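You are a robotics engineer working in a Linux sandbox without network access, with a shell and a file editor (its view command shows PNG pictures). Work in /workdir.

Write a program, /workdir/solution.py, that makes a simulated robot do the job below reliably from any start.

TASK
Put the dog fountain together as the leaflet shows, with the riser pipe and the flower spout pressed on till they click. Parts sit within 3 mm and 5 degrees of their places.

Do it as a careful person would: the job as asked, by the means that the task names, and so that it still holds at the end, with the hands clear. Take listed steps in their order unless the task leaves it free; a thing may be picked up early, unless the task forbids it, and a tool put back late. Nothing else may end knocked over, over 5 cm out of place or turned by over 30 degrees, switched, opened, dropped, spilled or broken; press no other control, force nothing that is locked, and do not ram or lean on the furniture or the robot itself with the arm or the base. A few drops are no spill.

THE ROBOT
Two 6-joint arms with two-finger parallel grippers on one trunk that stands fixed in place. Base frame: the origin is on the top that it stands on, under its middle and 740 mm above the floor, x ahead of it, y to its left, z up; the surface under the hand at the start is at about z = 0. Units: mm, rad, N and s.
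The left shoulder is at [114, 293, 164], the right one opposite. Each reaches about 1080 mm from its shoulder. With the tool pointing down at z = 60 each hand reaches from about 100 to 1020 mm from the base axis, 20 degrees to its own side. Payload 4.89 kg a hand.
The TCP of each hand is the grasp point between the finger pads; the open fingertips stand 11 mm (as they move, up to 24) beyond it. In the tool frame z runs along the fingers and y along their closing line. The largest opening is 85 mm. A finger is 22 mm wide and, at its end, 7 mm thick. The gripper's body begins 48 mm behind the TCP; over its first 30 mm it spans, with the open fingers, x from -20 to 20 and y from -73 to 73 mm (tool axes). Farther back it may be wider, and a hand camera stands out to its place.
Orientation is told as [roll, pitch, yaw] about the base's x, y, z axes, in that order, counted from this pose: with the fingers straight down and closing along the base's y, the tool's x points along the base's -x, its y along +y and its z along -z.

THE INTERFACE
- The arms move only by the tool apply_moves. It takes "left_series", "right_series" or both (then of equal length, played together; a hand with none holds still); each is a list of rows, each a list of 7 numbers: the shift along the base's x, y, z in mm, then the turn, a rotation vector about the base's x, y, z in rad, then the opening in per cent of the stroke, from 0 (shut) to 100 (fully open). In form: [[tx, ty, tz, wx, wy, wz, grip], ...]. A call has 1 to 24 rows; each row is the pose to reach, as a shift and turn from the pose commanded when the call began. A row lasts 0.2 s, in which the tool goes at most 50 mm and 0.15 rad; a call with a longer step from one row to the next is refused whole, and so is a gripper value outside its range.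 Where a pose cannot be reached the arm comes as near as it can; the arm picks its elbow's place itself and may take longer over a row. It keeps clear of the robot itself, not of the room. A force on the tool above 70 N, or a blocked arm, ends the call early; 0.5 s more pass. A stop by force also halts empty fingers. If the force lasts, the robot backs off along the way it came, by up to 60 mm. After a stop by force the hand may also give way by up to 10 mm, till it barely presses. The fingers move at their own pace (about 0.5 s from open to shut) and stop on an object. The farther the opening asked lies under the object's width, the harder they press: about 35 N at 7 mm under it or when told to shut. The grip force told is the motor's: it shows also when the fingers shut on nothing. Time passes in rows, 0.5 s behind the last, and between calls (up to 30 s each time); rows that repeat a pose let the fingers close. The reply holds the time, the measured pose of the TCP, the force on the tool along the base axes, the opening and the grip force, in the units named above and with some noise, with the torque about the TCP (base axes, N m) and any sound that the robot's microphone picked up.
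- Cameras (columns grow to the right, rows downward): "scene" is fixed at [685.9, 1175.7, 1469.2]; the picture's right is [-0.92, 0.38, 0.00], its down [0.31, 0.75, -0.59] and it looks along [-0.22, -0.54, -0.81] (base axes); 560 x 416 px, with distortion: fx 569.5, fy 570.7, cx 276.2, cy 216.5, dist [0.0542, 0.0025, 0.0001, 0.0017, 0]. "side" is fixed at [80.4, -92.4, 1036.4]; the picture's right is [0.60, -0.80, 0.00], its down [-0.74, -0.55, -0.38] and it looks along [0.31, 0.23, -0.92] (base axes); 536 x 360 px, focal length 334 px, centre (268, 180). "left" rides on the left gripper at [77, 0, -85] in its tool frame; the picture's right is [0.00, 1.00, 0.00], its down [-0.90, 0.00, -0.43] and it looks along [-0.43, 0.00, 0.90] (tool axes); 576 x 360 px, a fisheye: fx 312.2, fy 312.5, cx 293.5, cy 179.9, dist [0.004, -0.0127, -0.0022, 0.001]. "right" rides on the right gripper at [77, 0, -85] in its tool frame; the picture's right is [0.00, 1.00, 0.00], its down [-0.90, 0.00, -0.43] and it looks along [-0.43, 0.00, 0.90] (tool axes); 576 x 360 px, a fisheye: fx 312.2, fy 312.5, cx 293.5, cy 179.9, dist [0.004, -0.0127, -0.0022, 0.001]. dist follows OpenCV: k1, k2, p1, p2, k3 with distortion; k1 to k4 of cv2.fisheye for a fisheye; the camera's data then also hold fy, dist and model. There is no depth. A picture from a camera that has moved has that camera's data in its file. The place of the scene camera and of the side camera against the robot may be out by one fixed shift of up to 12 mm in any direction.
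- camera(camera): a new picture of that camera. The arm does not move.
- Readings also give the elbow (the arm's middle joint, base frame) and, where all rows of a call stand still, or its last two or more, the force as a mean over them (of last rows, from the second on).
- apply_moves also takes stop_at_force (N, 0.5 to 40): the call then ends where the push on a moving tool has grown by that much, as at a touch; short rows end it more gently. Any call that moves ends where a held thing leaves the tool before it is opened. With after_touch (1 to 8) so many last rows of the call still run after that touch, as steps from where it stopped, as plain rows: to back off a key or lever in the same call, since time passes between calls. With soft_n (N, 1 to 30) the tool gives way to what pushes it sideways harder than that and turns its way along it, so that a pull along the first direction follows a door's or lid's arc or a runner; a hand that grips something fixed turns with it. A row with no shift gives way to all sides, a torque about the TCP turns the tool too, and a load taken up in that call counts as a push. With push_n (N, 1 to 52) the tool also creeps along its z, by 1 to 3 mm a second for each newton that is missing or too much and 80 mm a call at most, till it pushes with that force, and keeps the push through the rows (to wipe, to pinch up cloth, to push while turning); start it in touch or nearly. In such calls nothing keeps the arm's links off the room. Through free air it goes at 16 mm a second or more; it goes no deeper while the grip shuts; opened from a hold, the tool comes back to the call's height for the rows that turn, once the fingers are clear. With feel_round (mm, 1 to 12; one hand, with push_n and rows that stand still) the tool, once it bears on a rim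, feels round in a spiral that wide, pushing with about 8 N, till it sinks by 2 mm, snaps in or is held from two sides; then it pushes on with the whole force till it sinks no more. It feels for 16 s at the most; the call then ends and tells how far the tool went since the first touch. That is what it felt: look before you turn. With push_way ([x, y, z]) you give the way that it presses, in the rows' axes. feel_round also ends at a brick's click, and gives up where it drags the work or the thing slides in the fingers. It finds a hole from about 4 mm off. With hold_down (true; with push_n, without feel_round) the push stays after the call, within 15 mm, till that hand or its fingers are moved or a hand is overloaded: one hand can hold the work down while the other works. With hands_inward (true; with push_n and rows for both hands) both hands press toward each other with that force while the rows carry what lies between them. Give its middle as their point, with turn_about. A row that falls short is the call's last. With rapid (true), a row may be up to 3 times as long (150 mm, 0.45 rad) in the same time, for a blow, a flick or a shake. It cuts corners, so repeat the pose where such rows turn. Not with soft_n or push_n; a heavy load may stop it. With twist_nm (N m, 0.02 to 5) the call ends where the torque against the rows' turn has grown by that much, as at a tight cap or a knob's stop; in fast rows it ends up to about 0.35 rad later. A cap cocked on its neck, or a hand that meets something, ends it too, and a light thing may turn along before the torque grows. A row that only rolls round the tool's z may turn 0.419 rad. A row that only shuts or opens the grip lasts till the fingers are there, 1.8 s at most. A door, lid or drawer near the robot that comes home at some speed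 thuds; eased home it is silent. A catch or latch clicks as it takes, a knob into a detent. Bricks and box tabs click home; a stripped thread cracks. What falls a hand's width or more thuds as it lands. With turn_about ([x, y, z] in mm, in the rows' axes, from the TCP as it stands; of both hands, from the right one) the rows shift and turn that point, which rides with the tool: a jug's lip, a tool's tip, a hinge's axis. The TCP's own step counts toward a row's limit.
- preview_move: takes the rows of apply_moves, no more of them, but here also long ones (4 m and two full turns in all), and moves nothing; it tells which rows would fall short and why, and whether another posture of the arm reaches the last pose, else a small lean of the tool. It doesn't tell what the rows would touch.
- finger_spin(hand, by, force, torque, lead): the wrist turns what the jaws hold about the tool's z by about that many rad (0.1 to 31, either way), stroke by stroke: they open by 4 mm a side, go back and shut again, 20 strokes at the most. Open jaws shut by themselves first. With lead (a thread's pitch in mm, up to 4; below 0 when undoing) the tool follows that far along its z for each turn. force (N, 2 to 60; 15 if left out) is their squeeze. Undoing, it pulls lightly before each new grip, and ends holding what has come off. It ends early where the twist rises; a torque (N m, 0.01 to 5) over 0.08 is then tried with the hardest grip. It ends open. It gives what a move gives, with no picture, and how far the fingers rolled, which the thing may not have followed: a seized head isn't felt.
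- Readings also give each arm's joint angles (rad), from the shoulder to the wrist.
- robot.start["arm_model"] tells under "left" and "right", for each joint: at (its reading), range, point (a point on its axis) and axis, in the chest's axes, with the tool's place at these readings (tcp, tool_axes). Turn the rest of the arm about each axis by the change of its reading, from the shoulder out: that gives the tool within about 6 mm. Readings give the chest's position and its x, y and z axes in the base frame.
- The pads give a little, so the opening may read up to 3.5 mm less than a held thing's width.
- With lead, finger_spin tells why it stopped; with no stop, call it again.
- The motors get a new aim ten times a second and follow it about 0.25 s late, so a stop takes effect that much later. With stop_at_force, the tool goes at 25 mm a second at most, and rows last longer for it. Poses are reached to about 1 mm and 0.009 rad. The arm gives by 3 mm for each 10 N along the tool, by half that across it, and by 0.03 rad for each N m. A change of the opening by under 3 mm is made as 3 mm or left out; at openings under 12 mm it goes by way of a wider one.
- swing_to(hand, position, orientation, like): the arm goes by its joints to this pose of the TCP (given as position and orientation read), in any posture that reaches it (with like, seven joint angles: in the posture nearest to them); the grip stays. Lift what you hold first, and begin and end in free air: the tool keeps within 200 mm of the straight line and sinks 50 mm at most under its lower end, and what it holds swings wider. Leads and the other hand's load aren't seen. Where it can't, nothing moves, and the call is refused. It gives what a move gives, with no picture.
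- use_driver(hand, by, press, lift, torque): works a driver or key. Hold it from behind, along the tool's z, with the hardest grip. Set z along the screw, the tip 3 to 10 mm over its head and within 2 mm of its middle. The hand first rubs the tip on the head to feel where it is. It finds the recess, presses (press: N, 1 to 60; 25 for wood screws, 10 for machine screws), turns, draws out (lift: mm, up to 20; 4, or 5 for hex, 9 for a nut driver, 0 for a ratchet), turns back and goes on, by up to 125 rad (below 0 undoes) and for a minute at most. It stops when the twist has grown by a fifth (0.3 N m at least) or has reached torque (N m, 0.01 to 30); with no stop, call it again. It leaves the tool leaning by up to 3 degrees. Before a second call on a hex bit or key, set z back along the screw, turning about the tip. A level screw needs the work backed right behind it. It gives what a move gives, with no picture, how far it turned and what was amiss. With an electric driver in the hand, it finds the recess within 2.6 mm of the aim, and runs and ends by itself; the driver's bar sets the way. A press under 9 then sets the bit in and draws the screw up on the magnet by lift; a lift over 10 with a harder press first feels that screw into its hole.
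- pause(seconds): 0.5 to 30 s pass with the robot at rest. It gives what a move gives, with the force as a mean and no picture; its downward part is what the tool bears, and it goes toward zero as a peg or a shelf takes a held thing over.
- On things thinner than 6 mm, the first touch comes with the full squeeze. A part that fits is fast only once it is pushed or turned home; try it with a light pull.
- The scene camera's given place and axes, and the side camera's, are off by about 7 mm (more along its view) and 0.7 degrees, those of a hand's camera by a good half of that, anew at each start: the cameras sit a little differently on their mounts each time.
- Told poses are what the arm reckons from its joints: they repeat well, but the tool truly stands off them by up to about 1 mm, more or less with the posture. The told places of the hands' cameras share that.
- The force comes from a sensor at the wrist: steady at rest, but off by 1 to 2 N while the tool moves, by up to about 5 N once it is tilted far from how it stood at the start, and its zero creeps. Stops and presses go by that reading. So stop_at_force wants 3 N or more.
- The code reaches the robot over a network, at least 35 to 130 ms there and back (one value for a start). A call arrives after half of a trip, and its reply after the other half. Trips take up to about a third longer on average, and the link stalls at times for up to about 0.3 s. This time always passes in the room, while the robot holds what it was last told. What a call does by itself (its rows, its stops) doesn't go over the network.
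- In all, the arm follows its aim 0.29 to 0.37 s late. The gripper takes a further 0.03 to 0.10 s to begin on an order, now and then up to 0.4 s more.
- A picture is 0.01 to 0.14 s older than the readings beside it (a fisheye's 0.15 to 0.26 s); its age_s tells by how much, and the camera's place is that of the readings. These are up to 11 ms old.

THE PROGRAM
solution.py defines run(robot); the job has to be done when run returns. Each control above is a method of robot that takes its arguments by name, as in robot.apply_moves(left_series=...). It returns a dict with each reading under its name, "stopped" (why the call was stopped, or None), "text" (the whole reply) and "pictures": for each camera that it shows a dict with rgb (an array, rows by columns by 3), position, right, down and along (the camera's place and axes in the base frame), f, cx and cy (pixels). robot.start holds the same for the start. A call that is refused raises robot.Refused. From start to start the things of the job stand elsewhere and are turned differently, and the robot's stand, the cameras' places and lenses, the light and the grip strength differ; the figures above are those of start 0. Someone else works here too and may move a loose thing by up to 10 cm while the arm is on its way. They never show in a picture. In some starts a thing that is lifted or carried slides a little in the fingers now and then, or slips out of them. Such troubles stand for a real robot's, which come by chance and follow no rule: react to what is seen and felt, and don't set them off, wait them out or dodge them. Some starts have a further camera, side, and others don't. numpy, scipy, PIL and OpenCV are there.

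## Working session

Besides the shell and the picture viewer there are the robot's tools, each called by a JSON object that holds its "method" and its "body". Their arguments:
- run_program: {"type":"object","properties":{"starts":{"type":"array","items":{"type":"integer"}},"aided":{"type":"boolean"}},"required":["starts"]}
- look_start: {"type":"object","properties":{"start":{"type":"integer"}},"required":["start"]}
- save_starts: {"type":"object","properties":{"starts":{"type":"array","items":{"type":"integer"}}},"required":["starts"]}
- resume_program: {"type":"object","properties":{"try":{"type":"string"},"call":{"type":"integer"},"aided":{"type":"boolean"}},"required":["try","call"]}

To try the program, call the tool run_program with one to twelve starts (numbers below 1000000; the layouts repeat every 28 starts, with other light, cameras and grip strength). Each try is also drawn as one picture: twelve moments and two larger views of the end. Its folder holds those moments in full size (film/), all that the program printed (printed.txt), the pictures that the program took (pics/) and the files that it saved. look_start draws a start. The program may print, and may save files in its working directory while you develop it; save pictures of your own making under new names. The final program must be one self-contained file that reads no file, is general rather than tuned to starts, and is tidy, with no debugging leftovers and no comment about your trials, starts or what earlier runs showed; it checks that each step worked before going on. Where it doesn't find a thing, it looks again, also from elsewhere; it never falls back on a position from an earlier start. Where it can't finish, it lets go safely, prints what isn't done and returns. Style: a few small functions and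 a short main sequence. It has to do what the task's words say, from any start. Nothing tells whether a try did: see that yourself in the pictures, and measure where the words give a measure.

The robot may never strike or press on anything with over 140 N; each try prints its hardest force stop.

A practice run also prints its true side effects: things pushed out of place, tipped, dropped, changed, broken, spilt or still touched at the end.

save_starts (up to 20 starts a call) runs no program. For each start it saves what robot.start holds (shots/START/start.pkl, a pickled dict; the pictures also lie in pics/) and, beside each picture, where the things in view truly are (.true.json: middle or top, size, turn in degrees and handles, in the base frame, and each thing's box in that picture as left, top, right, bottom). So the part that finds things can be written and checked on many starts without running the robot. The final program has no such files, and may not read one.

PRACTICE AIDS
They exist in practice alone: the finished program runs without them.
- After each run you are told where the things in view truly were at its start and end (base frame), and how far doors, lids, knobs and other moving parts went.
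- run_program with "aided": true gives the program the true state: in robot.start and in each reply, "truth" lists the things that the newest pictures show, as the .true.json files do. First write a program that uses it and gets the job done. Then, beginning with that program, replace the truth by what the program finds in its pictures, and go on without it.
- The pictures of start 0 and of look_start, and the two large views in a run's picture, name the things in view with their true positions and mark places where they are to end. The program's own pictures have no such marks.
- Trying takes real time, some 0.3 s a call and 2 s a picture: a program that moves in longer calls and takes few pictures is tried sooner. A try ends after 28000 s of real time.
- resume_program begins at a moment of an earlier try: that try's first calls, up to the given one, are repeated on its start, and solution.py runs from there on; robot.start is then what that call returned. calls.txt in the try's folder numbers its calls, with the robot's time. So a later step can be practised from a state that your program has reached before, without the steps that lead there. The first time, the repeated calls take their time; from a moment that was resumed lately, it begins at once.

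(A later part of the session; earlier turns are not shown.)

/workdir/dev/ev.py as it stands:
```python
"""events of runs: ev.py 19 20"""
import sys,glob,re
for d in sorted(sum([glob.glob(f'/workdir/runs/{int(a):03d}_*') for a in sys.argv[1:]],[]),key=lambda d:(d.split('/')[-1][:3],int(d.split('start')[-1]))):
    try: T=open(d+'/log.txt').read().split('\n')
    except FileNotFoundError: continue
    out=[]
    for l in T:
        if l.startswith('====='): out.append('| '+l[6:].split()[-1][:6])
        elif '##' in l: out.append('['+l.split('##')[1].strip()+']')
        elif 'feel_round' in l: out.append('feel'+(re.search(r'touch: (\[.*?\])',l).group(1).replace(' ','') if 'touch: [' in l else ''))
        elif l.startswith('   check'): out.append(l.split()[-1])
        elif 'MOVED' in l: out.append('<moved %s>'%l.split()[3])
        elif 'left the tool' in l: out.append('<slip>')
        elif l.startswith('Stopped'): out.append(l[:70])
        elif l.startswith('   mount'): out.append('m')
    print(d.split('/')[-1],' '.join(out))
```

```bash
cd /workdir/dev; cat p1_models.py p3_arm.py p9_dev.py
```

```text
"""Puts the dog fountain together in the order of its leaflet.

The parts are found by fitting edge models to the pictures of the hand cameras,
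whose mounts are calibrated on the basin first. Units: mm, rad, N.
"""
from collections import namedtuple
from dataclasses import dataclass

import cv2
import numpy as np
from scipy.spatial.transform import Rotation

UP = np.array([0.0, 0.0, 1.0])


class Pose(namedtuple("Pose", "rot pos")):
    """A rigid frame: a 3 x 3 rotation and a position."""

    def __call__(self, points):
        return np.asarray(points) @ self.rot.T + self.pos

    def __matmul__(self, other):
        return Pose(self.rot @ other.rot, self(other.pos))

    def inverse(self):
        return Pose(self.rot.T, -self.rot.T @ self.pos)

    def nudged(self, twist, axes=np.eye(3)):
        """Shifted by twist[:3] and turned about its origin by twist[3:], both in the given axes."""
        return Pose(turn_by(axes @ twist[3:]) @ self.rot, self.pos + axes @ twist[:3])

    @property
    def yaw(self):
        return np.arctan2(-self.rot[0, 1], self.rot[1, 1])

    @property
    def tilt(self):
        return np.arccos(np.clip(self.rot[2, 2], -1, 1))


def turn_by(vector):
    return Rotation.from_rotvec(vector).as_matrix()


def upright(x, y, z=0.0, yaw=0.0):
    return Pose(turn_by(yaw * UP), np.array([x, y, z], float))


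def wrap(angle, period):
    return (angle + period / 2) % period - period / 2


def unit(vectors):
    return vectors / (np.linalg.norm(vectors, axis=-1, keepdims=True) + 1e-9)


def apart(a, b):
    """The level distance between two points."""
    return np.hypot(a[0] - b[0], a[1] - b[1])


# ---------------------------------------------------------------- the parts

# A mix of red, green and blue that is higher just inside an edge than just outside it.
LIGHT, DARK = (1, 0, 0), (-1, 0, 0)
PALE, BLACK, GREY = (0, 1, 0), (0, -1, 0), (1, -1, 0)
SKY, NAVY, NOT_NAVY, YELLOW = (-1, 0, 1), (0, -1, 1), (0, 1, -1), (1, 0, -1)


def facing(points, outward, eye, arc):
    """Which points lie on the arc that is 'near' to the eye, 'far' from it, or on either."""
    toward = (unit(eye - points) * outward).sum(1)
    return {"near": toward > 0.03, "far": toward < 0.03, "all": toward < 2}[arc]


def ring(radius, z, colour, arc="all", rounding=0.0):
    """A level circle about the part's axis, or the outline of a round lip on that circle."""
    angles = np.linspace(0, 2 * np.pi, int(np.clip(2.5 * radius, 20, 100)), endpoint=False)
    outward = np.c_[np.cos(angles), np.sin(angles), 0 * angles]
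    points, along = radius * outward + z * UP, np.cross(UP, outward)

    def seen_from(eye):
        keep = facing(points, outward, eye, arc)
        bulge = rounding * unit(np.cross(along, eye - points))
        return (points + bulge)[keep], outward[keep], along[keep], colour
    return seen_from


def flanks(radius, low, high, colour):
    """The two lines that bound an upright cylinder in a picture."""
    heights = np.arange(low, high, 3.0)

    def seen_from(eye):
        spread = np.arccos(min(1, radius / (np.hypot(*eye[:2]) + 1e-9)))
        angles = np.repeat(np.arctan2(eye[1], eye[0]) + np.array([-spread, spread]), len(heights))
        outward = np.c_[np.cos(angles), np.sin(angles), 0 * angles]
        points = radius * outward + np.tile(heights, 2)[:, None] * UP
        keep = np.full(len(points), spread > 1.1)
        return points[keep], outward[keep], np.tile(UP, (keep.sum(), 1)), colour
    return seen_from


def lines(segments, z, colour, arc="all", spacing=4.0):
    """Level straight edges, each with its inside on its left."""
    points, along = [], []
    for start, end in np.array(segments, float):
        count = max(1, round(np.linalg.norm(end - start) / spacing))
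        for share in (np.arange(count) + 1) / (count + 1):
            points.append([*(start + share * (end - start)), z])
            along.append([*unit(end - start), 0])
    points, along = np.array(points), np.array(along)
    outward = np.cross(along, UP)

    def seen_from(eye):
        keep = facing(points, outward, eye, arc)
        return points[keep], outward[keep], along[keep], colour
    return seen_from


def flattened(edge, share):
    """An edge of a part that is squeezed along its y to a share of its width."""
    scale = np.array([1, share, 1])

    def seen_from(eye):
        points, outward, along, colour = edge(eye / scale)
        return points * scale, unit(outward / scale), unit(along * scale), colour
    return seen_from


def oblong(half_x, half_y, x=0.0, y=0.0):
    corners = [(x + half_x, y - half_y), (x + half_x, y + half_y),
               (x - half_x, y + half_y), (x - half_x, y - half_y)]
    return list(zip(corners, corners[1:] + corners[:1]))


def petals():
    corners = np.array([(13, -5.7, 0), (18.8, -8.1, 0), (26.4, 0, 0), (18.8, 8.1, 0), (13, 5.7, 0)])
    turned = [upright(0, 0, yaw=k * np.pi / 3)(corners)[:, :2] for k in range(6)]
    return [pair for petal in turned for pair in zip(petal, petal[1:])]


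@dataclass(frozen=True, eq=False)
class Part:
    """A part in its own frame, whose origin is the middle of its foot."""
    name: str
    edges: list
    solids: list          # (radius, low z, high z) of cylinders that hide what lies behind them
    radius: float
    height: float
    period: float = 0.0   # the turn after which it looks the same; 0 if it is round
    width: float = 0.0    # between the fingers
    tips: float = 0.0     # height of the fingertips over its foot when it is held
    entry: float = 0.0    # height of its foot where it first meets the fountain
    seat: float = 0.0     # height of its foot in the finished fountain
    grip: float = 0.0     # the opening asked of the fingers
    snaps: bool = False


def slats(x):
    """The dark slots in the floor of a pocket whose middle lies at x."""
    return lines([side for k in range(8) for side in oblong(14.1, 1.45, x, 7.4 * (k - 3.5))], 3.4, DARK, spacing=14)


POCKET_OFFSET = 52.0  # from the middle of the filter plate

RIM = Part("basin", [ring(92.3, 73.8, SKY, rounding=6.1)], [], 98, 78)
BASIN = Part("basin", [*RIM.edges, ring(28, 14.8, PALE, "far"), ring(22, 12.4, BLACK)], [], 98, 78)
PUMP = Part("pump", [ring(20, 27.5, BLACK, "far"), ring(20, 27.5, GREY, "near"), ring(19.9, 0.5, BLACK, "near")],
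            [(19.5, 0, 27)], 20, 42, width=40, tips=10, entry=15, seat=9)
SLEEVE = Part("foam sleeve", [ring(28.2, 21.7, NAVY, "far"), ring(20.3, 21.6, NOT_NAVY, "near"),
                              ring(28, -0.3, NAVY, "near"), flanks(28.1, 3, 20, NAVY)],
              [(28, 0, 22)], 28, 22, width=56, tips=7, entry=51, seat=15)
SQUEEZED = Part("squeezed sleeve", [flattened(edge, 0.69) for edge in SLEEVE.edges], [], 28, 22, width=38, grip=36)
TIP = Part("riser's tip", [ring(3.2, 65.5, DARK), ring(5.6, 65.1, LIGHT, "far")], [], 6, 66, seat=39)
RISER = Part("riser pipe", [*TIP.edges, ring(13.2, 3.5, LIGHT, "far"), ring(12.9, 1.6, LIGHT, "near"),
                            flanks(8.2, 28, 55, LIGHT)],
             [(8, 0, 56), (5.6, 56, 65)], 13, 66, width=16, tips=26, entry=51, seat=39, snaps=True)
PLATE = Part("filter plate", [ring(88.1, 7.5, LIGHT, rounding=1.8), ring(8.9, 21.2, DARK),
                              slats(-POCKET_OFFSET), slats(POCKET_OFFSET)],
             [(89, 0, 3), (16, 0, 21)], 89, 22, period=np.pi, width=32, tips=6, entry=105, seat=45)
POCKET = Part("pocket", [slats(-POCKET_OFFSET)], [], 89, 10, period=2 * np.pi)
FILTER = Part("carbon filter", [lines(oblong(17.2, 30.25), 16.9, DARK), lines(oblong(19.7, 32.7), 16.3, LIGHT, "far"),
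                                lines(oblong(19.8, 33), 0.8, LIGHT, "near")],
              [(19, 0, 16)], 39, 17, period=np.pi, width=66, tips=6, entry=55, seat=48)
DISH = Part("drinking dish", [ring(99.1, 8.9, LIGHT), ring(16.3, 21.6, LIGHT, "far"), ring(8.8, 21.7, DARK)],
            [(98, 0, 2), (16, 0, 22)], 99, 22, width=32, tips=6, entry=105, seat=70)
FLOWER = Part("flower spout", [lines(petals(), 24.4, YELLOW), ring(3.7, 33.3, DARK)],
              [(11, 0, 29)], 25, 33, period=np.pi / 3, width=43, tips=10, entry=105, seat=95, snaps=True)
STEPS = [PUMP, SLEEVE, RISER, PLATE, FILTER, FILTER, DISH, FLOWER]
AIMED_AT = {PUMP: BASIN, SLEEVE: PUMP, RISER: SLEEVE, PLATE: TIP, DISH: TIP, FLOWER: TIP}


# ---------------------------------------------------------------- moving

DOWN = np.diag([-1.0, 1.0, -1.0])
OPEN = 85.0
FREE_RADIUS = 275.0  # from an arm's base: outside it the upright hand is clear of the arm
CRUISE = 165.0       # height of an empty hand on its way
TOUCH = 6.0          # the force that ends a careful move


def hand_rot(yaw, lean=0.0):
    """Fingers down; a lean about their closing line raises the camera, then a turn about the vertical."""
    return Rotation.from_euler("yz", [lean, yaw]).as_matrix() @ DOWN


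def hand_pose(stance):
    return Pose(hand_rot(*stance[3:]), np.array(stance[:3], float))


def raised(stance, by):
    return np.add(stance, [0, 0, by, 0, 0])


class Arm:
    """One arm with its camera. A stance is (x, y, z, yaw, lean) of its TCP."""

    def __init__(self, robot, side):
        self.robot, self.side, self.reply = robot, side, robot.start
        self.base = np.array(robot.start["arm_model"][side]["point"][0][:2])
        self.aim = self.stance  # the stance last commanded
        self.opening = OPEN
        self.mount = np.zeros(6)
        self.heard_snap = False

    def reading(self, name):
        return np.array(self.reply[f"{self.side}_{name}"], float)

    @property
    def tool(self):
        return Pose(Rotation.from_euler("xyz", self.reading("orientation")).as_matrix() @ DOWN, self.reading("position"))

    @property
    def stance(self):
        tool = self.tool
        return np.array([*tool.pos, tool.yaw, np.arctan2(tool.rot[2, 0], -tool.rot[2, 2])])

    @property
    def gap(self):
        return float(self.reading("finger_gap"))

    def series(self, stances):
        back = hand_rot(*self.aim[3:]).T
        rows = [[*(stance[:3] - self.aim[:3]), *Rotation.from_matrix(hand_rot(*stance[3:]) @ back).as_rotvec(),
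                 100 * self.opening / OPEN] for stance in np.array(stances, float)]
        return {f"{self.side}_series": np.array(rows).tolist()}

    def play(self, stances, **options):
        """One call with a row for each stance. Tells whether it ran to its end."""
        self.reply = self.robot.apply_moves(**self.series(stances), **options)
        self.heard_snap |= "snap" in self.reply["text"]
        if not self.reply["stopped"] and "out of reach" not in self.reply["text"] and "push_n" not in options:
            self.aim = np.array(stances[-1], float)
            self.aim[:3] += 0.25 * (self.tool.pos - self.aim[:3])
            return True
        on_line = np.linspace(self.aim, stances[-1], 1000)
        nearest = on_line[np.linalg.norm(on_line[:, :3] - self.tool.pos, axis=1).argmin()]
        self.aim = nearest if "stop_at_force" in options and np.abs(nearest - self.stance).max() < 2 else self.stance
        return False

    def set_fingers(self, opening):
        self.opening = float(np.clip(opening, 0, OPEN))
        self.play([self.aim] * 3)

    def follow(self, path, speed=42.0, **options):
        """Goes along a list of stances with a soft start and stop. Tells whether it went all the way."""
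        path = np.array([self.aim, *path], float)
        steps = np.diff(path, axis=0)
        cost = np.maximum(np.linalg.norm(steps[:, :3], axis=1) / speed, np.linalg.norm(steps[:, 3:], axis=1) / 0.135)
        marks = np.r_[0, np.cumsum(cost + 1e-6)]
        if marks[-1] < 0.02:
            return True
        pace = np.ones(int(np.ceil(marks[-1])) + 1)
        pace[[0, -1]] = 0.5
        due = np.cumsum(pace) / pace.sum() * marks[-1]
        stances = np.array([np.interp(due, marks, column) for column in path.T]).T
        batches = np.array_split(np.r_[stances, stances[-1:]], np.ceil((len(stances) + 1) / 24))
        return all(self.play(batch, **options) for batch in batches)

    def creep(self, goal, force=TOUCH):
        """Goes slowly straight to a stance. Tells whether it got there without a touch."""
        return self.follow([goal], speed=4.0, stop_at_force=force)

    def route(self, goal, height):
        """Up to a height, across at a safe distance from the arm's base, and down to the goal."""
        ends = np.array([self.aim, goal], float)
        if apart(*ends) < 25 and abs(ends[1, 3] - ends[0, 3]) < 0.3:
            return [ends[1]]
        ends[:, 2] = np.maximum(ends[:, 2], height)
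        across = np.linspace(*ends, 9)
        offsets = across[:, :2] - self.base
        across[:, :2] = self.base + unit(offsets) * np.maximum(np.linalg.norm(offsets, axis=1), FREE_RADIUS)[:, None]
        return [*across, ends[1], np.array(goal, float)]

    def handy_yaw(self, place):
        """Straight ahead; near the arm's base, away from that, so that a lean gives the wrist room."""
        offset = place[:2] - self.base
        return np.arctan2(offset[1], offset[0]) if np.hypot(*offset) < FREE_RADIUS else 0.0

    def travel(self, goal, height=CRUISE):
        return self.follow(self.route(goal, height))

    def reaches(self, goal, height=CRUISE):
        """Whether the arm gets to a stance, with a little to spare toward its base."""
        spare = np.add(goal, [*8 * unit(self.base - goal[:2]), 0, 0, 0])
        path = [*self.route(goal, height), spare]
        return "fall short" not in self.robot.preview_move(**self.series(path))["text"]

    def look(self):
        picture = self.robot.camera(camera=self.side)["pictures"][self.side]
        return View(picture, self.tool, self.gap, self.mount)

    def lookouts(self):
        """Stances high over the table with the camera looking straight down; the first is out of the way."""
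        return [(x, y * np.sign(self.base[1]), 320, 0, 0.45) for x, y in ((370, 460), (370, 170), (270, 60), (430, 320))]


# ================= development hooks
import pickle, sys, time
np.set_printoptions(suppress=True, precision=2, linewidth=220)
LOG = []; TRUTH = [[]]; CALLS = [0]; MOVES = []; CUR = ['']; KNOWN = {}
import builtins, io
TEXT = io.StringIO()
def print(*a):
    builtins.print(*a, file=TEXT)
    if str(a[0]).startswith(('Stopped', 'SUM')): builtins.print(*a)
def _flush():
    open('log.txt', 'w').write(TEXT.getvalue())
    pickle.dump(dict(views=LOG, moves=MOVES), open('log.pkl', 'wb'))
def _tr(name):
    return [(t['centre'], t['yaw'], t['tilt'], t['foot_top_z']) for t in TRUTH[0] if name in t['name']]
_look = Arm.look
def look(self):
    v = _look(self)
    f = sys._getframe(1)
    if f.f_code.co_name == 'look': f = sys._getframe(3)
    pic = dict(v.lens); pic['rgb'] = cv2.imencode('.png', np.asarray(pic['rgb']))[1].tobytes()
    LOG.append(dict(tag=f.f_code.co_name, part=CUR[0], line=f.f_lineno, side=self.side, pic=pic, tool=tuple(v.tool), gap=self.gap, mount=self.mount.copy(), truth=TRUTH[0], call=CALLS[0], items=[]))
    v.index = len(LOG) - 1
    print(f' [{CALLS[0]}] look {v.index} {f.f_code.co_name} {self.side} t={self.reply["clock"]} at', self.stance, 'gap', self.gap, _tr(CUR[0]) if CUR[0] else '')
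    for t in TRUTH[0]:
        if 'filter' in t['name'] and 'carbon' in t['name'] or 'pot' in t['name']: continue
        old = KNOWN.get(t['name'])
        if old is not None and np.linalg.norm(np.subtract(old, t['centre'])) > 2.5 and not (CUR[0] and CUR[0] in t['name']): print('   !! MOVED', t['name'], old, t['centre'], t['tilt'])
        KNOWN[t['name']] = t['centre']
    return v
Arm.look = look
_fit = fit
def fit(part, guess, view, *a, **k):
    s = _fit(part, guess, view, *a, **k)
    f = sys._getframe(1)
    if f.f_code.co_name not in ('search', '<listcomp>', 'look', 'best_turn'):
        h = view.tool.inverse() @ s.pose
        print('      fit', part.name, s.pose.pos, 'yaw %.3f tilt %.3f q %.2f' % (s.pose.yaw, s.pose.tilt, s.quality), 'in hand', h.pos, '%.3f' % np.arctan2(h.rot[0, 2], -h.rot[2, 2]))
        LOG[view.index]['items'].append((part.name, tuple(s.pose), s.quality))
    return s
_search = search
def search(part, view, centre, reach, *a, **k):
    t = time.time(); r = _search(part, view, centre, reach, *a, **k)
    print('      search', view.index, part.name, [(s.pose.pos[:2].round(1).tolist(), round(float(s.pose.yaw), 3), round(float(s.quality), 2)) for s in r[:3] if s.quality > 0.4 or s is r[0]], '%.1fs' % (time.time() - t))
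    if r: LOG[view.index]['items'].append((part.name, tuple(r[0].pose), r[0].quality))
    return r
search.__name__ = 'search'
_fit_mount = fit_mount
def fit_mount(views, basin):
    m, b = _fit_mount(views, basin)
    print('   mount', m * [1, 1, 1, 1e3, 1e3, 1e3], b.pos, [round(float(quality(BASIN, b, v)), 2) for v in views], _tr('basin'))
    for v in views: LOG[v.index]['mount'] = m
    return m, b
_play = Arm.play
def play(self, stances, **o):
    old = self.aim.copy(); ok = _play(self, stances, **o)
    MOVES.append(dict(side=self.side, frm=old, aim=self.aim.copy(), stance=self.stance, opt=o, ok=ok, part=CUR[0], force=self.reading('ft_force'), gap=self.gap, call=CALLS[0]))
    extra = [l for l in self.reply['text'].split('\n') if not l.startswith(('left_', 'right_', 'chest', 'clock')) and 'joints allow' not in l]
    extra = [l.replace('the force on the tool changed by as much as was asked', 'touch').replace("; the commanded pose now lies on the row's line, as far along as the tool got", '') for l in extra]
    if extra: print(f' [{CALLS[0]}] move t={self.reply["clock"]}', o, 'at', self.stance, 'gap', self.gap, 'F', self.reading('ft_force'), extra)
    return ok
Arm.play = play
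_llook = Load.look
def llook(self):
    try:
        return _llook(self)
    finally:
        LOG[-1]['items'].append((self.shape.name, tuple(self.pose), 1.0))
Load.look = llook
_install = install
def install(bench, part):
    CUR[0] = part.name; print('=====', part.name)
    return _install(bench, part)
def _wrap(name):
    f = globals()[name]
    def g(*a, **k):
        try:
            r = f(*a, **k)
        except Exception as e:
            print('   ##', name, 'raised', repr(e)); raise
        if not r and name not in ('put_back', 'take_out', 'nudge', 'drag'): print('   ##', name, 'failed')
        if name in ('put_back', 'take_out', 'nudge', 'drag'): print('   ##', name)
        return r
    globals()[name] = g
for _n in ('plan_grasp', 'pick_up', 'bring_over', 'lower_in', 'is_seated', 'put_back', 'take_out', 'sight_seat', 'nudge', 'drag'): _wrap(_n)
_run = run
def run(robot):
    for name in ('camera', 'apply_moves', 'preview_move', 'pause', 'swing_to'):
        def wrapped(_f=getattr(robot, name), _n=name, **k):
            CALLS[0] += 1
            r = _f(**k)
            if _n == 'camera': TRUTH[0] = r.get('truth', [])
            return r
        setattr(robot, name, wrapped)
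    try:
        _run(robot)
    finally:
        _flush()
```

```bash
cd /workdir/dev; cat p2_vision.py; python ev.py 23
```

```text
# ---------------------------------------------------------------- seeing

Outline = namedtuple("Outline", "points outward along colour")
Matches = namedtuple("Matches", "points pixels normals found")
Sighting = namedtuple("Sighting", "pose quality")

ON_TABLE = np.array([20, 20, 0, 0, 0, 0.3])           # how far a fit may move a pose, along and about each axis
IN_FINGERS = np.array([0, 0.7, 1, 0, 0, 0.012])
IN_BASIN = np.array([1, 1, 0, 0, 0, 0.03])
ON_SEAT = np.array([2, 2, 2, 0, 0, 0.05])
MOUNT_PLAY = np.array([6, 6, 6, 0.012, 0.012, 0.012])


def finger_reach(gap):
    """How far the fingertips stand beyond the TCP at this opening."""
    return np.sqrt(57.15 ** 2 - (gap / 2 - 5.2) ** 2) - 32.9


def finger_boxes(gap, margin):
    """The lowest and highest corners of boxes round the pads, fingers and links, in the tool's frame."""
    tip, pad = finger_reach(gap), gap / 2
    boxes = np.array([[(-11, pad, tip - 38), (11, pad + 9, tip)], [(-12, pad, tip - 38), (12, pad + 20, tip - 10)],
                      [(-20, pad + 2, -60), (20, pad + 36, tip - 30)]]) + [[-margin], [margin]]
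    return np.concatenate([boxes, np.sort(boxes * (1, -1, 1), axis=1)])


def behind_boxes(points, eye, boxes):
    ends = (boxes[:, :, None] - eye) / (points - eye + 1e-9)
    first, last = ends.min(1).max(-1), ends.max(1).min(-1)
    return ((first < last) & (first < 1) & (last > 0)).any(0)


def hidden(points, eye, solids):
    """Which points lie behind one of the upright cylinders."""
    rays = eye - points
    result = np.zeros(len(points), bool)
    for radius, low, high in solids:
        ends = (np.array([[low + 0.6], [high - 0.6]]) - points[:, 2]) / (rays[:, 2] + 1e-9)
        first, last = np.maximum(ends.min(0), 0), np.minimum(ends.max(0), 1)
        nearest = -(points * rays)[:, :2].sum(1) / ((rays[:, :2] ** 2).sum(1) + 1e-9)
        closest = points + np.clip(nearest, first, last)[:, None] * rays
        result |= (first < last) & (np.hypot(closest[:, 0], closest[:, 1]) < radius - 0.6)
    return result


def outline(part, eye):
    """The points of the part's edges that an eye sees, all in the part's frame."""
    pieces = [edge(eye) for edge in part.edges]
    columns = [np.concatenate([piece[k] for piece in pieces]) for k in range(3)]
    columns.append(np.concatenate([np.tile(piece[3], (len(piece[0]), 1)) for piece in pieces]))
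    shown = ~hidden(columns[0], eye, part.solids)
    return Outline(*(column[shown] for column in columns))


def sample(image, pixels):
    flat = pixels.reshape(len(pixels), -1, 2).astype(np.float32)
    return cv2.remap(image, flat, None, cv2.INTER_LINEAR).reshape(pixels.shape[:-1] + image.shape[2:])


class View:
    """A picture from a hand's fisheye camera, with the place of the tool that took it."""

    def __init__(self, picture, tool, gap, mount):
        self.lens, self.tool, self.gap, self.mount = picture, tool, gap, mount
        self.image = cv2.GaussianBlur(np.asarray(picture["rgb"], np.float32) / 255, (0, 0), 0.8)
        axes = Rotation.from_matrix(np.array([picture[key] for key in ("right", "down", "along")]).T)
        self.told = Pose(axes.as_matrix(), np.array(picture["position"], float))
        self.screens = []  # (pose, solids) of things that stand in the way

    @property
    def camera(self):
        return self.told.nudged(self.mount, self.told.rot)

    def project(self, points):
        local = self.camera.inverse()(points)
        off_axis = np.hypot(local[..., 0], local[..., 1]) + 1e-9
        angle = np.arctan2(off_axis, local[..., 2])
        scale = angle * np.polyval([*self.lens["dist"][::-1], 1], angle ** 2) / off_axis
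        focal, centre = (self.lens["f"], self.lens["fy"]), (self.lens["cx"], self.lens["cy"])
        return local[..., :2] * scale[..., None] * focal + centre

    def frames(self, pixels):
        return np.all((pixels > 4) & (pixels < np.array(self.image.shape[1::-1]) - 5), axis=-1)

    def shows(self, points):
        """Which points lie in the picture and behind neither the fingers nor a screen."""
        eye, into = self.camera.pos, self.tool.inverse()
        boxes = finger_boxes(self.gap, 0.5 if self.mount.any() else 9)
        result = self.frames(self.project(points)) & ~behind_boxes(into(points), into(eye), boxes)
        for pose, solids in self.screens:
            result &= ~hidden(pose.inverse()(points), pose.inverse()(eye), solids)
        return result

    def edges(self, part, pose):
        """The part's outline with its pixels and their outward normals."""
        seen = outline(part, pose.inverse()(self.camera.pos))
        pixels, ahead, outside = self.project(pose(seen.points + np.stack([0 * seen.along, seen.along, seen.outward]) / 2))
        normals = unit((ahead - pixels)[:, ::-1] * (1, -1))
        normals *= np.where((normals * (outside - pixels)).sum(1) < 0, -1, 1)[:, None]
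        return seen, pixels, normals

    def contrast(self, inner, outer, colour):
        """How much more of an edge's colour there is at the inner pixels, for the light there."""
        a, b = sample(self.image, inner), sample(self.image, outer)
        return ((a - b) * colour[:, None]).sum(-1), (a + b).mean(-1) / 2 + 0.1


def match(part, pose, view, window):
    """Looks for each point of the outline along its normal, up to window pixels away."""
    seen, pixels, normals = view.edges(part, pose)
    shown = view.shows(pose(seen.points))
    if not shown.any():
        return Matches(np.zeros((0, 3)), np.zeros((0, 2)), np.zeros((0, 2)), np.zeros(0, bool))
    pixels, normals = pixels[shown], normals[shown]
    steps = np.arange(-window - 0.5, window + 0.6, 0.5)
    probes = pixels[:, None] + steps[:, None] * normals[:, None]
    step, light = view.contrast(probes - normals[:, None], probes + normals[:, None], seen.colour[shown])
    before, at, after = step[:, :-2], step[:, 1:-1], step[:, 2:]
    strength = at / light[:, 1:-1] * ((at >= before) & (at > after))
    rows = np.arange(len(pixels))
    best = rows, np.argmax(np.tanh(strength / 0.2) * np.exp(-0.5 * (steps[1:-1] / window) ** 2), axis=1)
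    bend = np.minimum(before[best] - 2 * at[best] + after[best], -1e-9)
    offset = steps[1:-1][best[1]] + np.clip(0.25 * (before[best] - after[best]) / bend, -0.5, 0.5)
    return Matches(seen.points[shown], pixels + offset[:, None] * normals, normals, strength[best] > 0.025)


def misses(matches, pose, view):
    """How many pixels each matched point lies off its edge."""
    off = ((view.project(pose(matches.points)) - matches.pixels) * matches.normals).sum(1)
    return off[matches.found]


def solve(residuals, values, play, scale):
    """A few robust Gauss-Newton steps on values that are expected to lie within play of zero."""
    free = np.diag(play)[play > 0]
    for _ in range(3):
        now = residuals(values)
        slopes = np.array([(residuals(values + 1e-4 * step) - now) / 1e-4 for step in free])
        weighted = slopes / (1 + (now / scale) ** 2) / (2 * scale) ** 2
        pull = weighted @ now + (values[play > 0] / play[play > 0])
        values = values - np.linalg.solve(weighted @ slopes.T + np.eye(len(free)), pull) @ free
    return values


def quality(part, pose, view):
    """The share of the visible outline that lies on an edge in the picture."""
    slack = 0.8 + 0.25 * view.lens["f"] / np.linalg.norm(view.camera.pos - pose([0, 0, part.height / 2]))
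    matches = match(part, pose, view, 2)
    return (np.abs(misses(matches, pose, view)) < slack).sum() / max(len(matches.found), 20)


def fit(part, guess, view, play=ON_TABLE, axes=np.eye(3), windows=(6, 4, 2.5, 2)):
    """Moves the guessed pose till the part's outline lies on the edges in the picture."""
    play = play * [1, 1, 1, 1, 1, part.period > 0]
    twist = np.zeros(6)
    for window in windows:
        matches = match(part, guess.nudged(twist, axes), view, window)
        twist = solve(lambda t: misses(matches, guess.nudged(t, axes), view), twist, play, window / 3.5)
    pose = guess.nudged(twist, axes)
    return Sighting(pose, quality(part, pose, view))


def best_turn(part, pose, view, reach, play=ON_TABLE):
    """The best fit among many turns of a pose, since a row of slots also fits when it is one slot off."""
    turns = np.arange(-reach, reach, 0.04)
    fits = [fit(part, upright(*pose.pos, pose.yaw + turn), view, play, windows=(2.5, 2, 2)) for turn in turns]
    return max(fits, key=lambda seen: seen.quality - 0.02 * apart(seen.pose.pos, pose.pos)
               - 0.03 * abs(wrap(seen.pose.yaw - pose.yaw, 2 * np.pi)))


def rough_scores(part, pose, view, shifts):
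    """How well the picture agrees with the part's outline at each of many shifts of a pose."""
    seen, pixels, normals = view.edges(part, pose)
    some = slice(None, None, max(1, len(pixels) // 45))
    probes = pixels[some, None] + view.project(pose.pos + shifts) - view.project(pose.pos)
    across = 1.5 * normals[some, None]
    step, light = view.contrast(probes - across, probes + across, seen.colour[some])
    shown = view.frames(probes) & view.shows(pose(seen.points[some]))[:, None]
    return (np.tanh(step / light / 0.15) * shown).sum(0) / np.maximum(shown.sum(0), 0.7 * len(probes))


def search(part, view, centre, reach, z=0.0):
    """The likeliest places of the upright part within reach of a point, best first."""
    pitch = np.clip((view.camera.pos[2] - z) / 130, 1, 3)
    shifts = np.mgrid[-6:6, -6:6, 0:1].reshape(3, -1).T * pitch
    spans = [np.arange(-np.ceil(half / pitch / 12), half / pitch / 12 + 0.5) for half in np.broadcast_to(reach, 2)]
    tiles = np.stack(np.meshgrid(*spans, [0]), -1).reshape(-1, 3) * 12 * pitch + [centre[0], centre[1], z]
    ranked = []
    for tile in tiles[view.frames(view.project(tiles))]:
        for yaw in np.arange(0, part.period or 0.1, np.pi / 18):
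            scores = rough_scores(part, upright(*tile, yaw), view, shifts)
            ranked.append((scores.max(), *(tile + shifts[scores.argmax()]), yaw))
    guesses = []
    for _, *place in sorted(ranked, reverse=True):
        if len(guesses) < 6 and all(apart(place, other) > 10 for other in guesses):
            guesses.append(place)
    sightings = [fit(part, upright(*place), view, windows=(5, 4, 3, 2)) for place in guesses]
    if part.period:
        sightings = [best_turn(part, seen.pose, view, 0.6) if seen.quality > 0.55 else seen for seen in sightings]
    return sorted(sightings, key=lambda sighting: -sighting.quality)


def fit_mount(views, basin):
    """Finds how the camera truly sits on the hand from several views of the basin."""
    def residuals(values):
        for view in views:
            view.mount = values[:6]
        return np.concatenate([misses(m, basin.nudged(values[6:]), view) for m, view in zip(matches, views)])

    values = np.r_[views[0].mount, np.zeros(6)]
    for window in (24, 14, 8, 4, 2.5, 2):
        matches = [match(BASIN, basin.nudged(values[6:]), view, window) for view in views]
        values = solve(residuals, values, np.r_[MOUNT_PLAY, 20, 20, 0, 0, 0, 0], window / 5)
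        residuals(values)
    return values[:6], basin.nudged(values[6:])
023_start7 m m | pump [pick_up failed] [pick_up failed] 0.73 | sleeve 1.0 | pipe 1.0 | plate 0.82 | filter 0.79 | filter feel[-1.3,0.5,-5.4] 0.84 | dish 0.94 | spout 0.99
023_start13 m m | pump 0.68 | sleeve 1.0 | pipe 1.0 | plate 0.93 | filter feel[-1.3,2.4,-5.5] 0.76 | filter feel[-5.5,3.2,-4.6] <moved pump> <moved pipe> 0.29 0.45 [is_seated failed] [take_out] [put_back] feel[-2.4,-2.8,-4.7] 0.82 | dish 0.88 | spout 1.0
023_start14 m m | pump 0.71 | sleeve 1.0 | pipe 0.99 | plate feel[-0.7,-2.1,-0.5] 0.83 | filter [pick_up failed] feel[-0.8,1.4,-7.0] 0.8 | filter feel[-2.7,-1.0,-6.1] 0.81 | dish 0.88 | spout 1.0
023_start15 m m | pump 0.74 | sleeve 1.0 | pipe 0.93 | plate 0.85 | filter 0.75 | filter feel[-0.2,0.5,-7.1] 0.79 | dish [pick_up failed] [pick_up failed] 0.89 | spout <slip> [bring_over raised Dropped()] 1.0
023_start16 m m | pump 0.67 | sleeve 1.0 | pipe 0.97 | plate 0.92 | filter feel[-0.3,1.6,-5.9] 0.74 | filter 0.81 | dish 0.82 | spout 1.0
023_start17 m m | pump [pick_up failed] [pick_up failed] 0.74 | sleeve 1.0 | pipe 0.93 | plate 0.88 | filter feel[0.0,1.2,-5.7] 0.73 | filter [plan_grasp failed] 0.75 | dish <slip> [bring_over raised Dropped()] 0.92 | spout 1.0
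023_start18 <moved basin> m m m | pump 0.74 | sleeve 1.0 | pipe 0.92 | plate 0.82 | filter 0.79 | filter feel[-0.9,-0.6,-5.6] 0.75 | dish feel[-3.1,0.0,-22.6] 0.92 | spout [bring_over raised Stuck('the way of the flower spout is blocked')] [put_back] Stopped, since the way of the flower spout is blocked. Not done: flowe
023_start19 m m | pump 0.7 | sleeve 1.0 | pipe 1.0 | plate 0.87 | filter feel[-0.9,-1.7,0.1] <moved plate> 0.8 | filter [plan_grasp failed] 0.81 | dish 0.84 | spout 0.98
023_start20 <moved basin> <moved basin> m m m | pump 0.71 | sleeve 1.0 | pipe 0.7 | plate 0.81 | filter feel[-1.2,2.7,-5.4] 0.79 | filter [plan_grasp failed] feel[-0.6,-0.1,-5.1] 0.81 | dish 0.81 | spout 1.0
023_start21 m m | pump 0.74 | sleeve [pick_up failed] [pick_up failed] 1.0 | pipe 1.0 | plate 0.93 | filter <moved [627.0,> [pick_up failed] 0.78 | filter [plan_grasp failed] feel[1.2,5.5,-1.4] <moved pump> <moved sleeve> <moved plate> <moved pipe> <moved plate> feel[-5.4,4.2,-3.9] <moved plate> 0.48 0.35 [is_seated failed] [take_out] [put_back] 0.81 | dish 0.85 | spout 1.0
023_start22 m m | pump 0.84 | sleeve 1.0 | pipe 0.99 | plate 0.84 | filter feel[-1.5,1.8,-5.5] 0.78 | filter feel[-3.8,0.8,-5.3] 0.79 | dish 0.84 | spout 0.99
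023_start23 m m m | pump 0.71 | sleeve 0.07 0.07 [is_seated failed] [nudge] 0.39 0.32 [is_seated failed] [nudge] 0.12 0.07 [is_seated failed] [nudge] 0.3 0.42 [is_seated failed] [nudge] 1.0 | pipe 0.97 | plate 0.94 | filter feel[-0.4,-2.8,0.2] <moved plate> 0.83 | filter feel[-1.5,0.1,-5.4] 0.82 | dish 0.92 | spout 1.0
```

```bash
cd /workdir; ls runs | tail -14; sed -n '/===== flower/,$p' runs/023_start18/log.txt | cut -c1-330; tail -25 runs/023_start18/calls.txt | cut -c1-250
```

```text
021_start2
022_start2
023_start13
023_start14
023_start15
023_start16
023_start17
023_start18
023_start19
023_start20
023_start21
023_start22
023_start23
023_start7
===== flower spout
 [224] look 67 find_seat right t=362.9 at [235.9  182.8  192.2    0.52   0.  ] gap 85.3 [([316.0, -281.0, 17.0], -175.0, 0, [0.0, 33.0])]
      search 67 drinking dish [([235.4, 181.5], -0.0, 0.91)] 0.0s
      search 67 riser's tip [([235.5, 181.9], -0.0, 0.74), ([231.1, 162.6], -0.0, 0.45), ([215.3, 189.8], -0.0, 0.45)] 0.0s
 [226] look 68 pick_up right t=366.9 at [ 314.5  -280.2    96.6    -0.96    0.  ] gap 85.3 [([316.0, -281.0, 17.0], -175.0, 0, [0.0, 33.0])]
      search 68 flower spout [([315.2, -280.5], 0.09, 1.0)] 0.2s
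 [229] look 69 close_in right t=372.3 at [ 315.1  -280.2    31.9    -0.96    0.  ] gap 57.1 [([316.0, -281.0, 17.0], -175.0, 0, [0.0, 33.0])]
      fit flower spout [ 315.33 -280.95    0.  ] yaw 0.093 tilt 0.000 q 0.85 in hand [-0.75 -0.41 31.9 ] 0.000
 [233] look 70 bring_over right t=379.6 at [234.8 181.7 156.4  -0.    0. ] gap 43.5 [([236.0, 182.0, 141.0], -120.0, 0, [125.0, 158.0])]
      in hand [0.   1.03 1.31] 0.92
      search 70 drinking dish [([235.7, 181.5], -0.0, 0.91)] 0.0s
 [234] move t=381.9 {} at [235.1  181.7  157.1   -0.45   0.  ] gap 43.5 F [ 1.2 -0.7 -0.2] ['right hand out of reach, approached as far as the arm can: row 6 (row 6: the arm would meet the other arm; short by 9.0 mm and 0.07 rad)']
   ## bring_over raised Stuck('the way of the flower spout is blocked')
 [236] move t=388.3 {'stop_at_force': 6.0} at [ 314.9  -281.2    38.2    -0.96   -0.  ] gap 43.5 F [ 1.2 -0.2  0.6] ['stopped in row 9 (right hand): touch']
   ## put_back
Stopped, since the way of the flower spout is blocked. Not done: flower spout
216 358.5 s apply_moves
217 360.3 s apply_moves
218 360.4 s camera
219 360.6 s preview_move
220 360.7 s preview_move
221 360.8 s preview_move
222 360.9 s preview_move
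223 362.9 s apply_moves
224 363.0 s camera
225 366.9 s apply_moves
226 367.0 s camera
227 368.6 s apply_moves
228 372.3 s apply_moves
229 372.4 s camera
230 374.0 s apply_moves
231 375.8 s apply_moves
232 379.6 s apply_moves
233 379.7 s camera
234 381.9 s apply_moves
235 385.9 s apply_moves
236 388.3 s apply_moves
237 389.9 s apply_moves
238 391.5 s apply_moves
239 393.1 s apply_moves
240 396.3 s apply_moves
```

```bash
cd /workdir; for s in 17 19 20 21; do echo "#### $s"; grep -n -B3 -A14 "plan_grasp failed" runs/023_start$s/log.txt | cut -c1-260; done
```

```text
#### 17
140-      fit carbon filter [299.25  82.22  47.92] yaw 1.590 tilt 0.000 q 0.73 in hand [ 1.22 -0.43 89.88] 0.003
141-   check [ 0.19  0.07 -0.08] 0.73
142-===== carbon filter
143:   ## plan_grasp failed
144- [208] look 52 last_seen left t=307.8 at [370.2  460.2  319.3   -0.     0.45] gap 84.8 [([299.0, 83.0, 57.0], 91.0, 0, [48.0, 65.0]), ([450.0, 72.0, 9.0], 6.0, 0, [0.0, 17.0])]
145-      search 52 carbon filter [([451.2, 70.1], 0.088, 0.79), ([462.8, 84.9], 1.683, 0.7), ([295.8, 163.2], 1.544, 0.49)] 7.5s
146- [212] look 53 find_seat left t=319.4 at [296.7  187.5  136.    -1.57   0.  ] gap 84.8 [([299.0, 83.0, 57.0], 91.0, 0, [48.0, 65.0]), ([450.0, 72.0, 9.0], 6.0, 0, [0.0, 17.0])]
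147-      search 53 basin [([296.9, 134.9], -0.0, 0.99), ([296.9, 134.9], -0.0, 0.97)] 0.0s
148-      fit pocket [299.05 134.36  45.  ] yaw -1.560 tilt 0.000 q 1.00 in hand [-53.14   2.47  91.  ] 0.000
149-      pocket [299.05 134.36  45.  ] -1.56 1.0
150- [214] look 54 pick_up left t=324.3 at [450.8   70.    88.1    0.09   0.  ] gap 84.8 [([299.0, 83.0, 57.0], 91.0, 0, [48.0, 65.0]), ([450.0, 72.0, 9.0], 6.0, 0, [0.0, 17.0])]
151-      search 54 carbon filter [([450.7, 70.3], 0.108, 1.0), ([452.0, 58.1], 0.106, 0.67), ([436.4, 81.9], 1.687, 0.54)] 0.4s
152- [217] look 55 close_in left t=329.9 at [450.8   70.2   23.1    0.11   0.  ] gap 80.0 [([299.0, 83.0, 57.0], 91.0, 0, [48.0, 65.0]), ([450.0, 72.0, 9.0], 6.0, 0, [0.0, 17.0])]
153-      fit carbon filter [450.64  70.33   0.  ] yaw 0.109 tilt 0.000 q 1.00 in hand [ 0.1   0.07 23.1 ] 0.002
154- [221] look 56 bring_over left t=337.4 at [296.9  134.6  148.2   -1.57   0.01] gap 66.0 [([299.0, 83.0, 57.0], 91.0, 0, [48.0, 65.0]), ([297.0, 136.0, 133.0], -90.0, 0, [125.0, 142.0])]
155-      in hand [-0.63  0.    0.52] 0.84
156-      search 56 basin [([296.9, 135.3], -0.0, 0.95)] 0.0s
157- [223] look 57 bring_over left t=339.5 at [299.5  186.8   89.9   -1.56   0.01] gap 66.0 [([299.0, 83.0, 57.0], 91.0, 0, [48.0, 65.0]), ([299.0, 188.0, 75.0], -89.0, 0, [67.0, 84.0])]
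#### 19
126-      fit carbon filter [291.65  89.41  48.12] yaw 1.597 tilt 0.000 q 0.80 in hand [-1.4   1.21 90.07] 0.005
127-   check [-1.5  -1.24  0.12] 0.8
128-===== carbon filter
129:   ## plan_grasp failed
130- [168] look 47 last_seen left t=257.4 at [369.9  459.8  319.8    0.     0.45] gap 85.2 [([293.0, 91.0, 57.0], 92.0, 0, [48.0, 65.0]), ([460.0, 26.0, 9.0], 31.0, 0, [0.0, 17.0])]
131-      search 47 carbon filter [([459.3, 24.9], 0.543, 0.76), ([465.3, 15.1], 0.553, 0.65), ([489.3, 48.9], 0.509, 0.44)] 7.8s
132- [172] look 48 find_seat left t=268.9 at [292.3  195.6  136.2   -1.57   0.  ] gap 85.2 [([293.0, 91.0, 57.0], 92.0, 0, [48.0, 65.0]), ([460.0, 26.0, 9.0], 31.0, 0, [0.0, 17.0])]
133-      search 48 basin [([292.5, 144.1], -0.0, 0.85)] 0.0s
134-      fit pocket [292.68 143.53  45.  ] yaw -1.547 tilt 0.000 q 0.96 in hand [-52.25   0.74  91.09] 0.002
135-      pocket [292.68 143.53  45.  ] -1.547 0.96
136- [174] look 49 pick_up left t=274.4 at [459.    25.    88.1    0.54  -0.  ] gap 85.2 [([293.0, 91.0, 57.0], 92.0, 0, [48.0, 65.0]), ([460.0, 26.0, 9.0], 31.0, 0, [0.0, 17.0])]
137-      search 49 carbon filter [([459.2, 24.8], 0.546, 0.99), ([468.0, 10.4], 0.55, 0.59), ([447.6, 43.9], 0.543, 0.52)] 0.4s
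138- [177] look 50 close_in left t=279.7 at [459.3   24.7   23.2    0.54  -0.  ] gap 80.4 [([293.0, 91.0, 57.0], 92.0, 0, [48.0, 65.0]), ([460.0, 26.0, 9.0], 31.0, 0, [0.0, 17.0])]
139-      fit carbon filter [459.02  24.88   0.  ] yaw 0.545 tilt 0.000 q 1.00 in hand [ 0.2   0.46 23.2 ] -0.002
140- [181] look 51 bring_over left t=287.4 at [292.2  144.   147.9   -1.57  -0.  ] gap 66.0 [([293.0, 91.0, 57.0], 92.0, 0, [48.0, 65.0]), ([292.0, 144.0, 133.0], -90.0, 0, [124.0, 142.0])]
141-      in hand [-1.18  0.    0.66] 0.87
142-      search 51 basin [([292.4, 144.2], -0.0, 0.92)] 0.0s
143- [183] look 52 bring_over left t=289.4 at [291.6  195.4   89.6   -1.55  -0.  ] gap 66.0 [([293.0, 91.0, 57.0], 92.0, 0, [48.0, 65.0]), ([292.0, 195.0, 75.0], -89.0, 0, [66.0, 83.0])]
#### 20
136-      fit carbon filter [201.13  51.64  47.94] yaw 1.590 tilt 0.000 q 0.79 in hand [ 1.39 -1.3  89.86] 0.000
137-   check [-0.96  1.5  -0.06] 0.79
138-===== carbon filter
139:   ## plan_grasp failed
140- [191] look 54 last_seen left t=274.6 at [370.2  460.   319.6    0.     0.45] gap 84.6 [([200.0, 52.0, 57.0], 91.0, 0, [48.0, 65.0]), ([457.0, 45.0, 9.0], 40.0, 0, [0.0, 17.0])]
141-      search 54 carbon filter [([458.9, 44.8], 0.726, 0.77), ([460.1, 62.1], 2.19, 0.7), ([52.7, 151.3], 2.641, 0.47)] 7.9s
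142- [195] look 55 find_seat left t=286.1 at [201.4  155.4  135.4   -1.57  -0.  ] gap 84.6 [([200.0, 52.0, 57.0], 91.0, 0, [48.0, 65.0]), ([457.0, 45.0, 9.0], 40.0, 0, [0.0, 17.0])]
143-      search 55 basin [([202.0, 103.0], -0.0, 0.95), ([202.0, 103.0], -0.0, 0.95), ([202.4, 102.4], -0.0, 0.73)] 0.0s
144-      fit pocket [202.28 103.73  45.  ] yaw -1.559 tilt 0.000 q 1.00 in hand [-51.48   0.71  90.5 ] -0.002
145-      pocket [202.28 103.73  45.  ] -1.559 1.0
146- [197] look 56 pick_up left t=291.9 at [459.5   44.9   88.2    0.73   0.  ] gap 84.6 [([200.0, 52.0, 57.0], 91.0, 0, [48.0, 65.0]), ([457.0, 45.0, 9.0], 40.0, 0, [0.0, 17.0])]
147-      search 56 carbon filter [([458.0, 45.1], 0.708, 1.0), ([469.0, 32.2], 0.708, 0.63), ([446.8, 58.2], 0.705, 0.53)] 0.4s
148- [200] look 57 close_in left t=297.2 at [458.    45.3   22.9    0.71  -0.  ] gap 80.0 [([200.0, 52.0, 57.0], 91.0, 0, [48.0, 65.0]), ([457.0, 45.0, 9.0], 40.0, 0, [0.0, 17.0])]
149-      fit carbon filter [457.74  45.29   0.  ] yaw 0.706 tilt 0.000 q 1.00 in hand [ 0.2   0.12 22.9 ] -0.000
150- [204] look 58 bring_over left t=305.2 at [202.2  103.   148.6   -1.57   0.01] gap 65.9 [([200.0, 52.0, 57.0], 91.0, 0, [48.0, 65.0]), ([202.0, 104.0, 134.0], -90.0, 0, [125.0, 142.0])]
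151-      in hand [ 1.3   0.   -1.33] 0.82
152-      search 58 basin [([201.9, 103.4], -0.0, 0.93)] 0.0s
153- [206] look 59 bring_over left t=307.2 at [200.4  155.4   92.3   -1.56   0.  ] gap 65.9 [([200.0, 52.0, 57.0], 91.0, 0, [48.0, 65.0]), ([200.0, 156.0, 77.0], -89.0, 0, [69.0, 86.0])]
#### 21
144-      fit carbon filter [281.63  85.21  47.83] yaw 1.573 tilt 0.000 q 0.78 in hand [ 0.08 -0.95 89.67] -0.002
145-   check [ 0.07  0.37 -0.17] 0.78
146-===== carbon filter
147:   ## plan_grasp failed
148- [189] look 53 last_seen left t=295.0 at [370.2  459.9  320.2    0.     0.45] gap 84.7 [([280.0, 85.0, 57.0], 90.0, 0, [48.0, 65.0]), ([433.0, 154.0, 9.0], 2.0, 0, [0.0, 17.0])]
149-      search 53 carbon filter [([434.2, 153.9], 0.059, 0.84), ([447.3, 167.6], 1.597, 0.82), ([473.8, 149.0], 0.035, 0.8)] 8.4s
150- [193] look 54 find_seat left t=307.0 at [279.9  189.3  136.2   -1.57  -0.  ] gap 84.7 [([280.0, 85.0, 57.0], 90.0, 0, [48.0, 65.0]), ([433.0, 154.0, 9.0], 2.0, 0, [0.0, 17.0])]
151-      search 54 basin [([279.8, 137.3], -0.0, 0.97), ([279.8, 137.3], -0.0, 0.97), ([279.8, 137.3], -0.0, 0.97)] 0.0s
152-      fit pocket [281.46 137.4   45.  ] yaw -1.570 tilt 0.000 q 0.98 in hand [-51.72   1.57  91.3 ] -0.002
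153-      pocket [281.46 137.4   45.  ] -1.57 0.98
154- [195] look 55 pick_up left t=311.8 at [434.6  153.8   87.9    0.06   0.  ] gap 84.7 [([280.0, 85.0, 57.0], 90.0, 0, [48.0, 65.0]), ([433.0, 154.0, 9.0], 2.0, 0, [0.0, 17.0])]
155-      search 55 carbon filter [([433.5, 153.1], 0.033, 1.0), ([433.9, 140.7], 0.031, 0.68), ([433.1, 167.3], 0.03, 0.56)] 0.6s
156- [198] look 56 close_in left t=317.3 at [433.5  153.    22.8    0.03   0.01] gap 80.0 [([280.0, 85.0, 57.0], 90.0, 0, [48.0, 65.0]), ([433.0, 154.0, 9.0], 2.0, 0, [0.0, 17.0])]
157-      fit carbon filter [434.07 153.22   0.  ] yaw 0.029 tilt 0.000 q 0.83 in hand [-0.69  0.27 22.8 ] 0.005
158- [202] look 57 bring_over left t=324.4 at [279.4  137.4  147.9   -1.57   0.  ] gap 66.1 [([280.0, 85.0, 57.0], 90.0, 0, [48.0, 65.0]), ([279.0, 137.0, 134.0], -90.0, 0, [125.0, 142.0])]
159-      in hand [-0.36 -0.    0.6 ] 0.87
160-      search 57 basin [([279.4, 138.0], -0.0, 0.92), ([279.4, 138.0], -0.0, 0.92)] 0.0s
161- [204] look 58 bring_over left t=326.3 at [281.4  189.7   89.8   -1.57   0.  ] gap 66.1 [([280.0, 85.0, 57.0], 90.0, 0, [48.0, 65.0]), ([281.0, 189.0, 75.0], -90.0, 0, [67.0, 84.0])]
```

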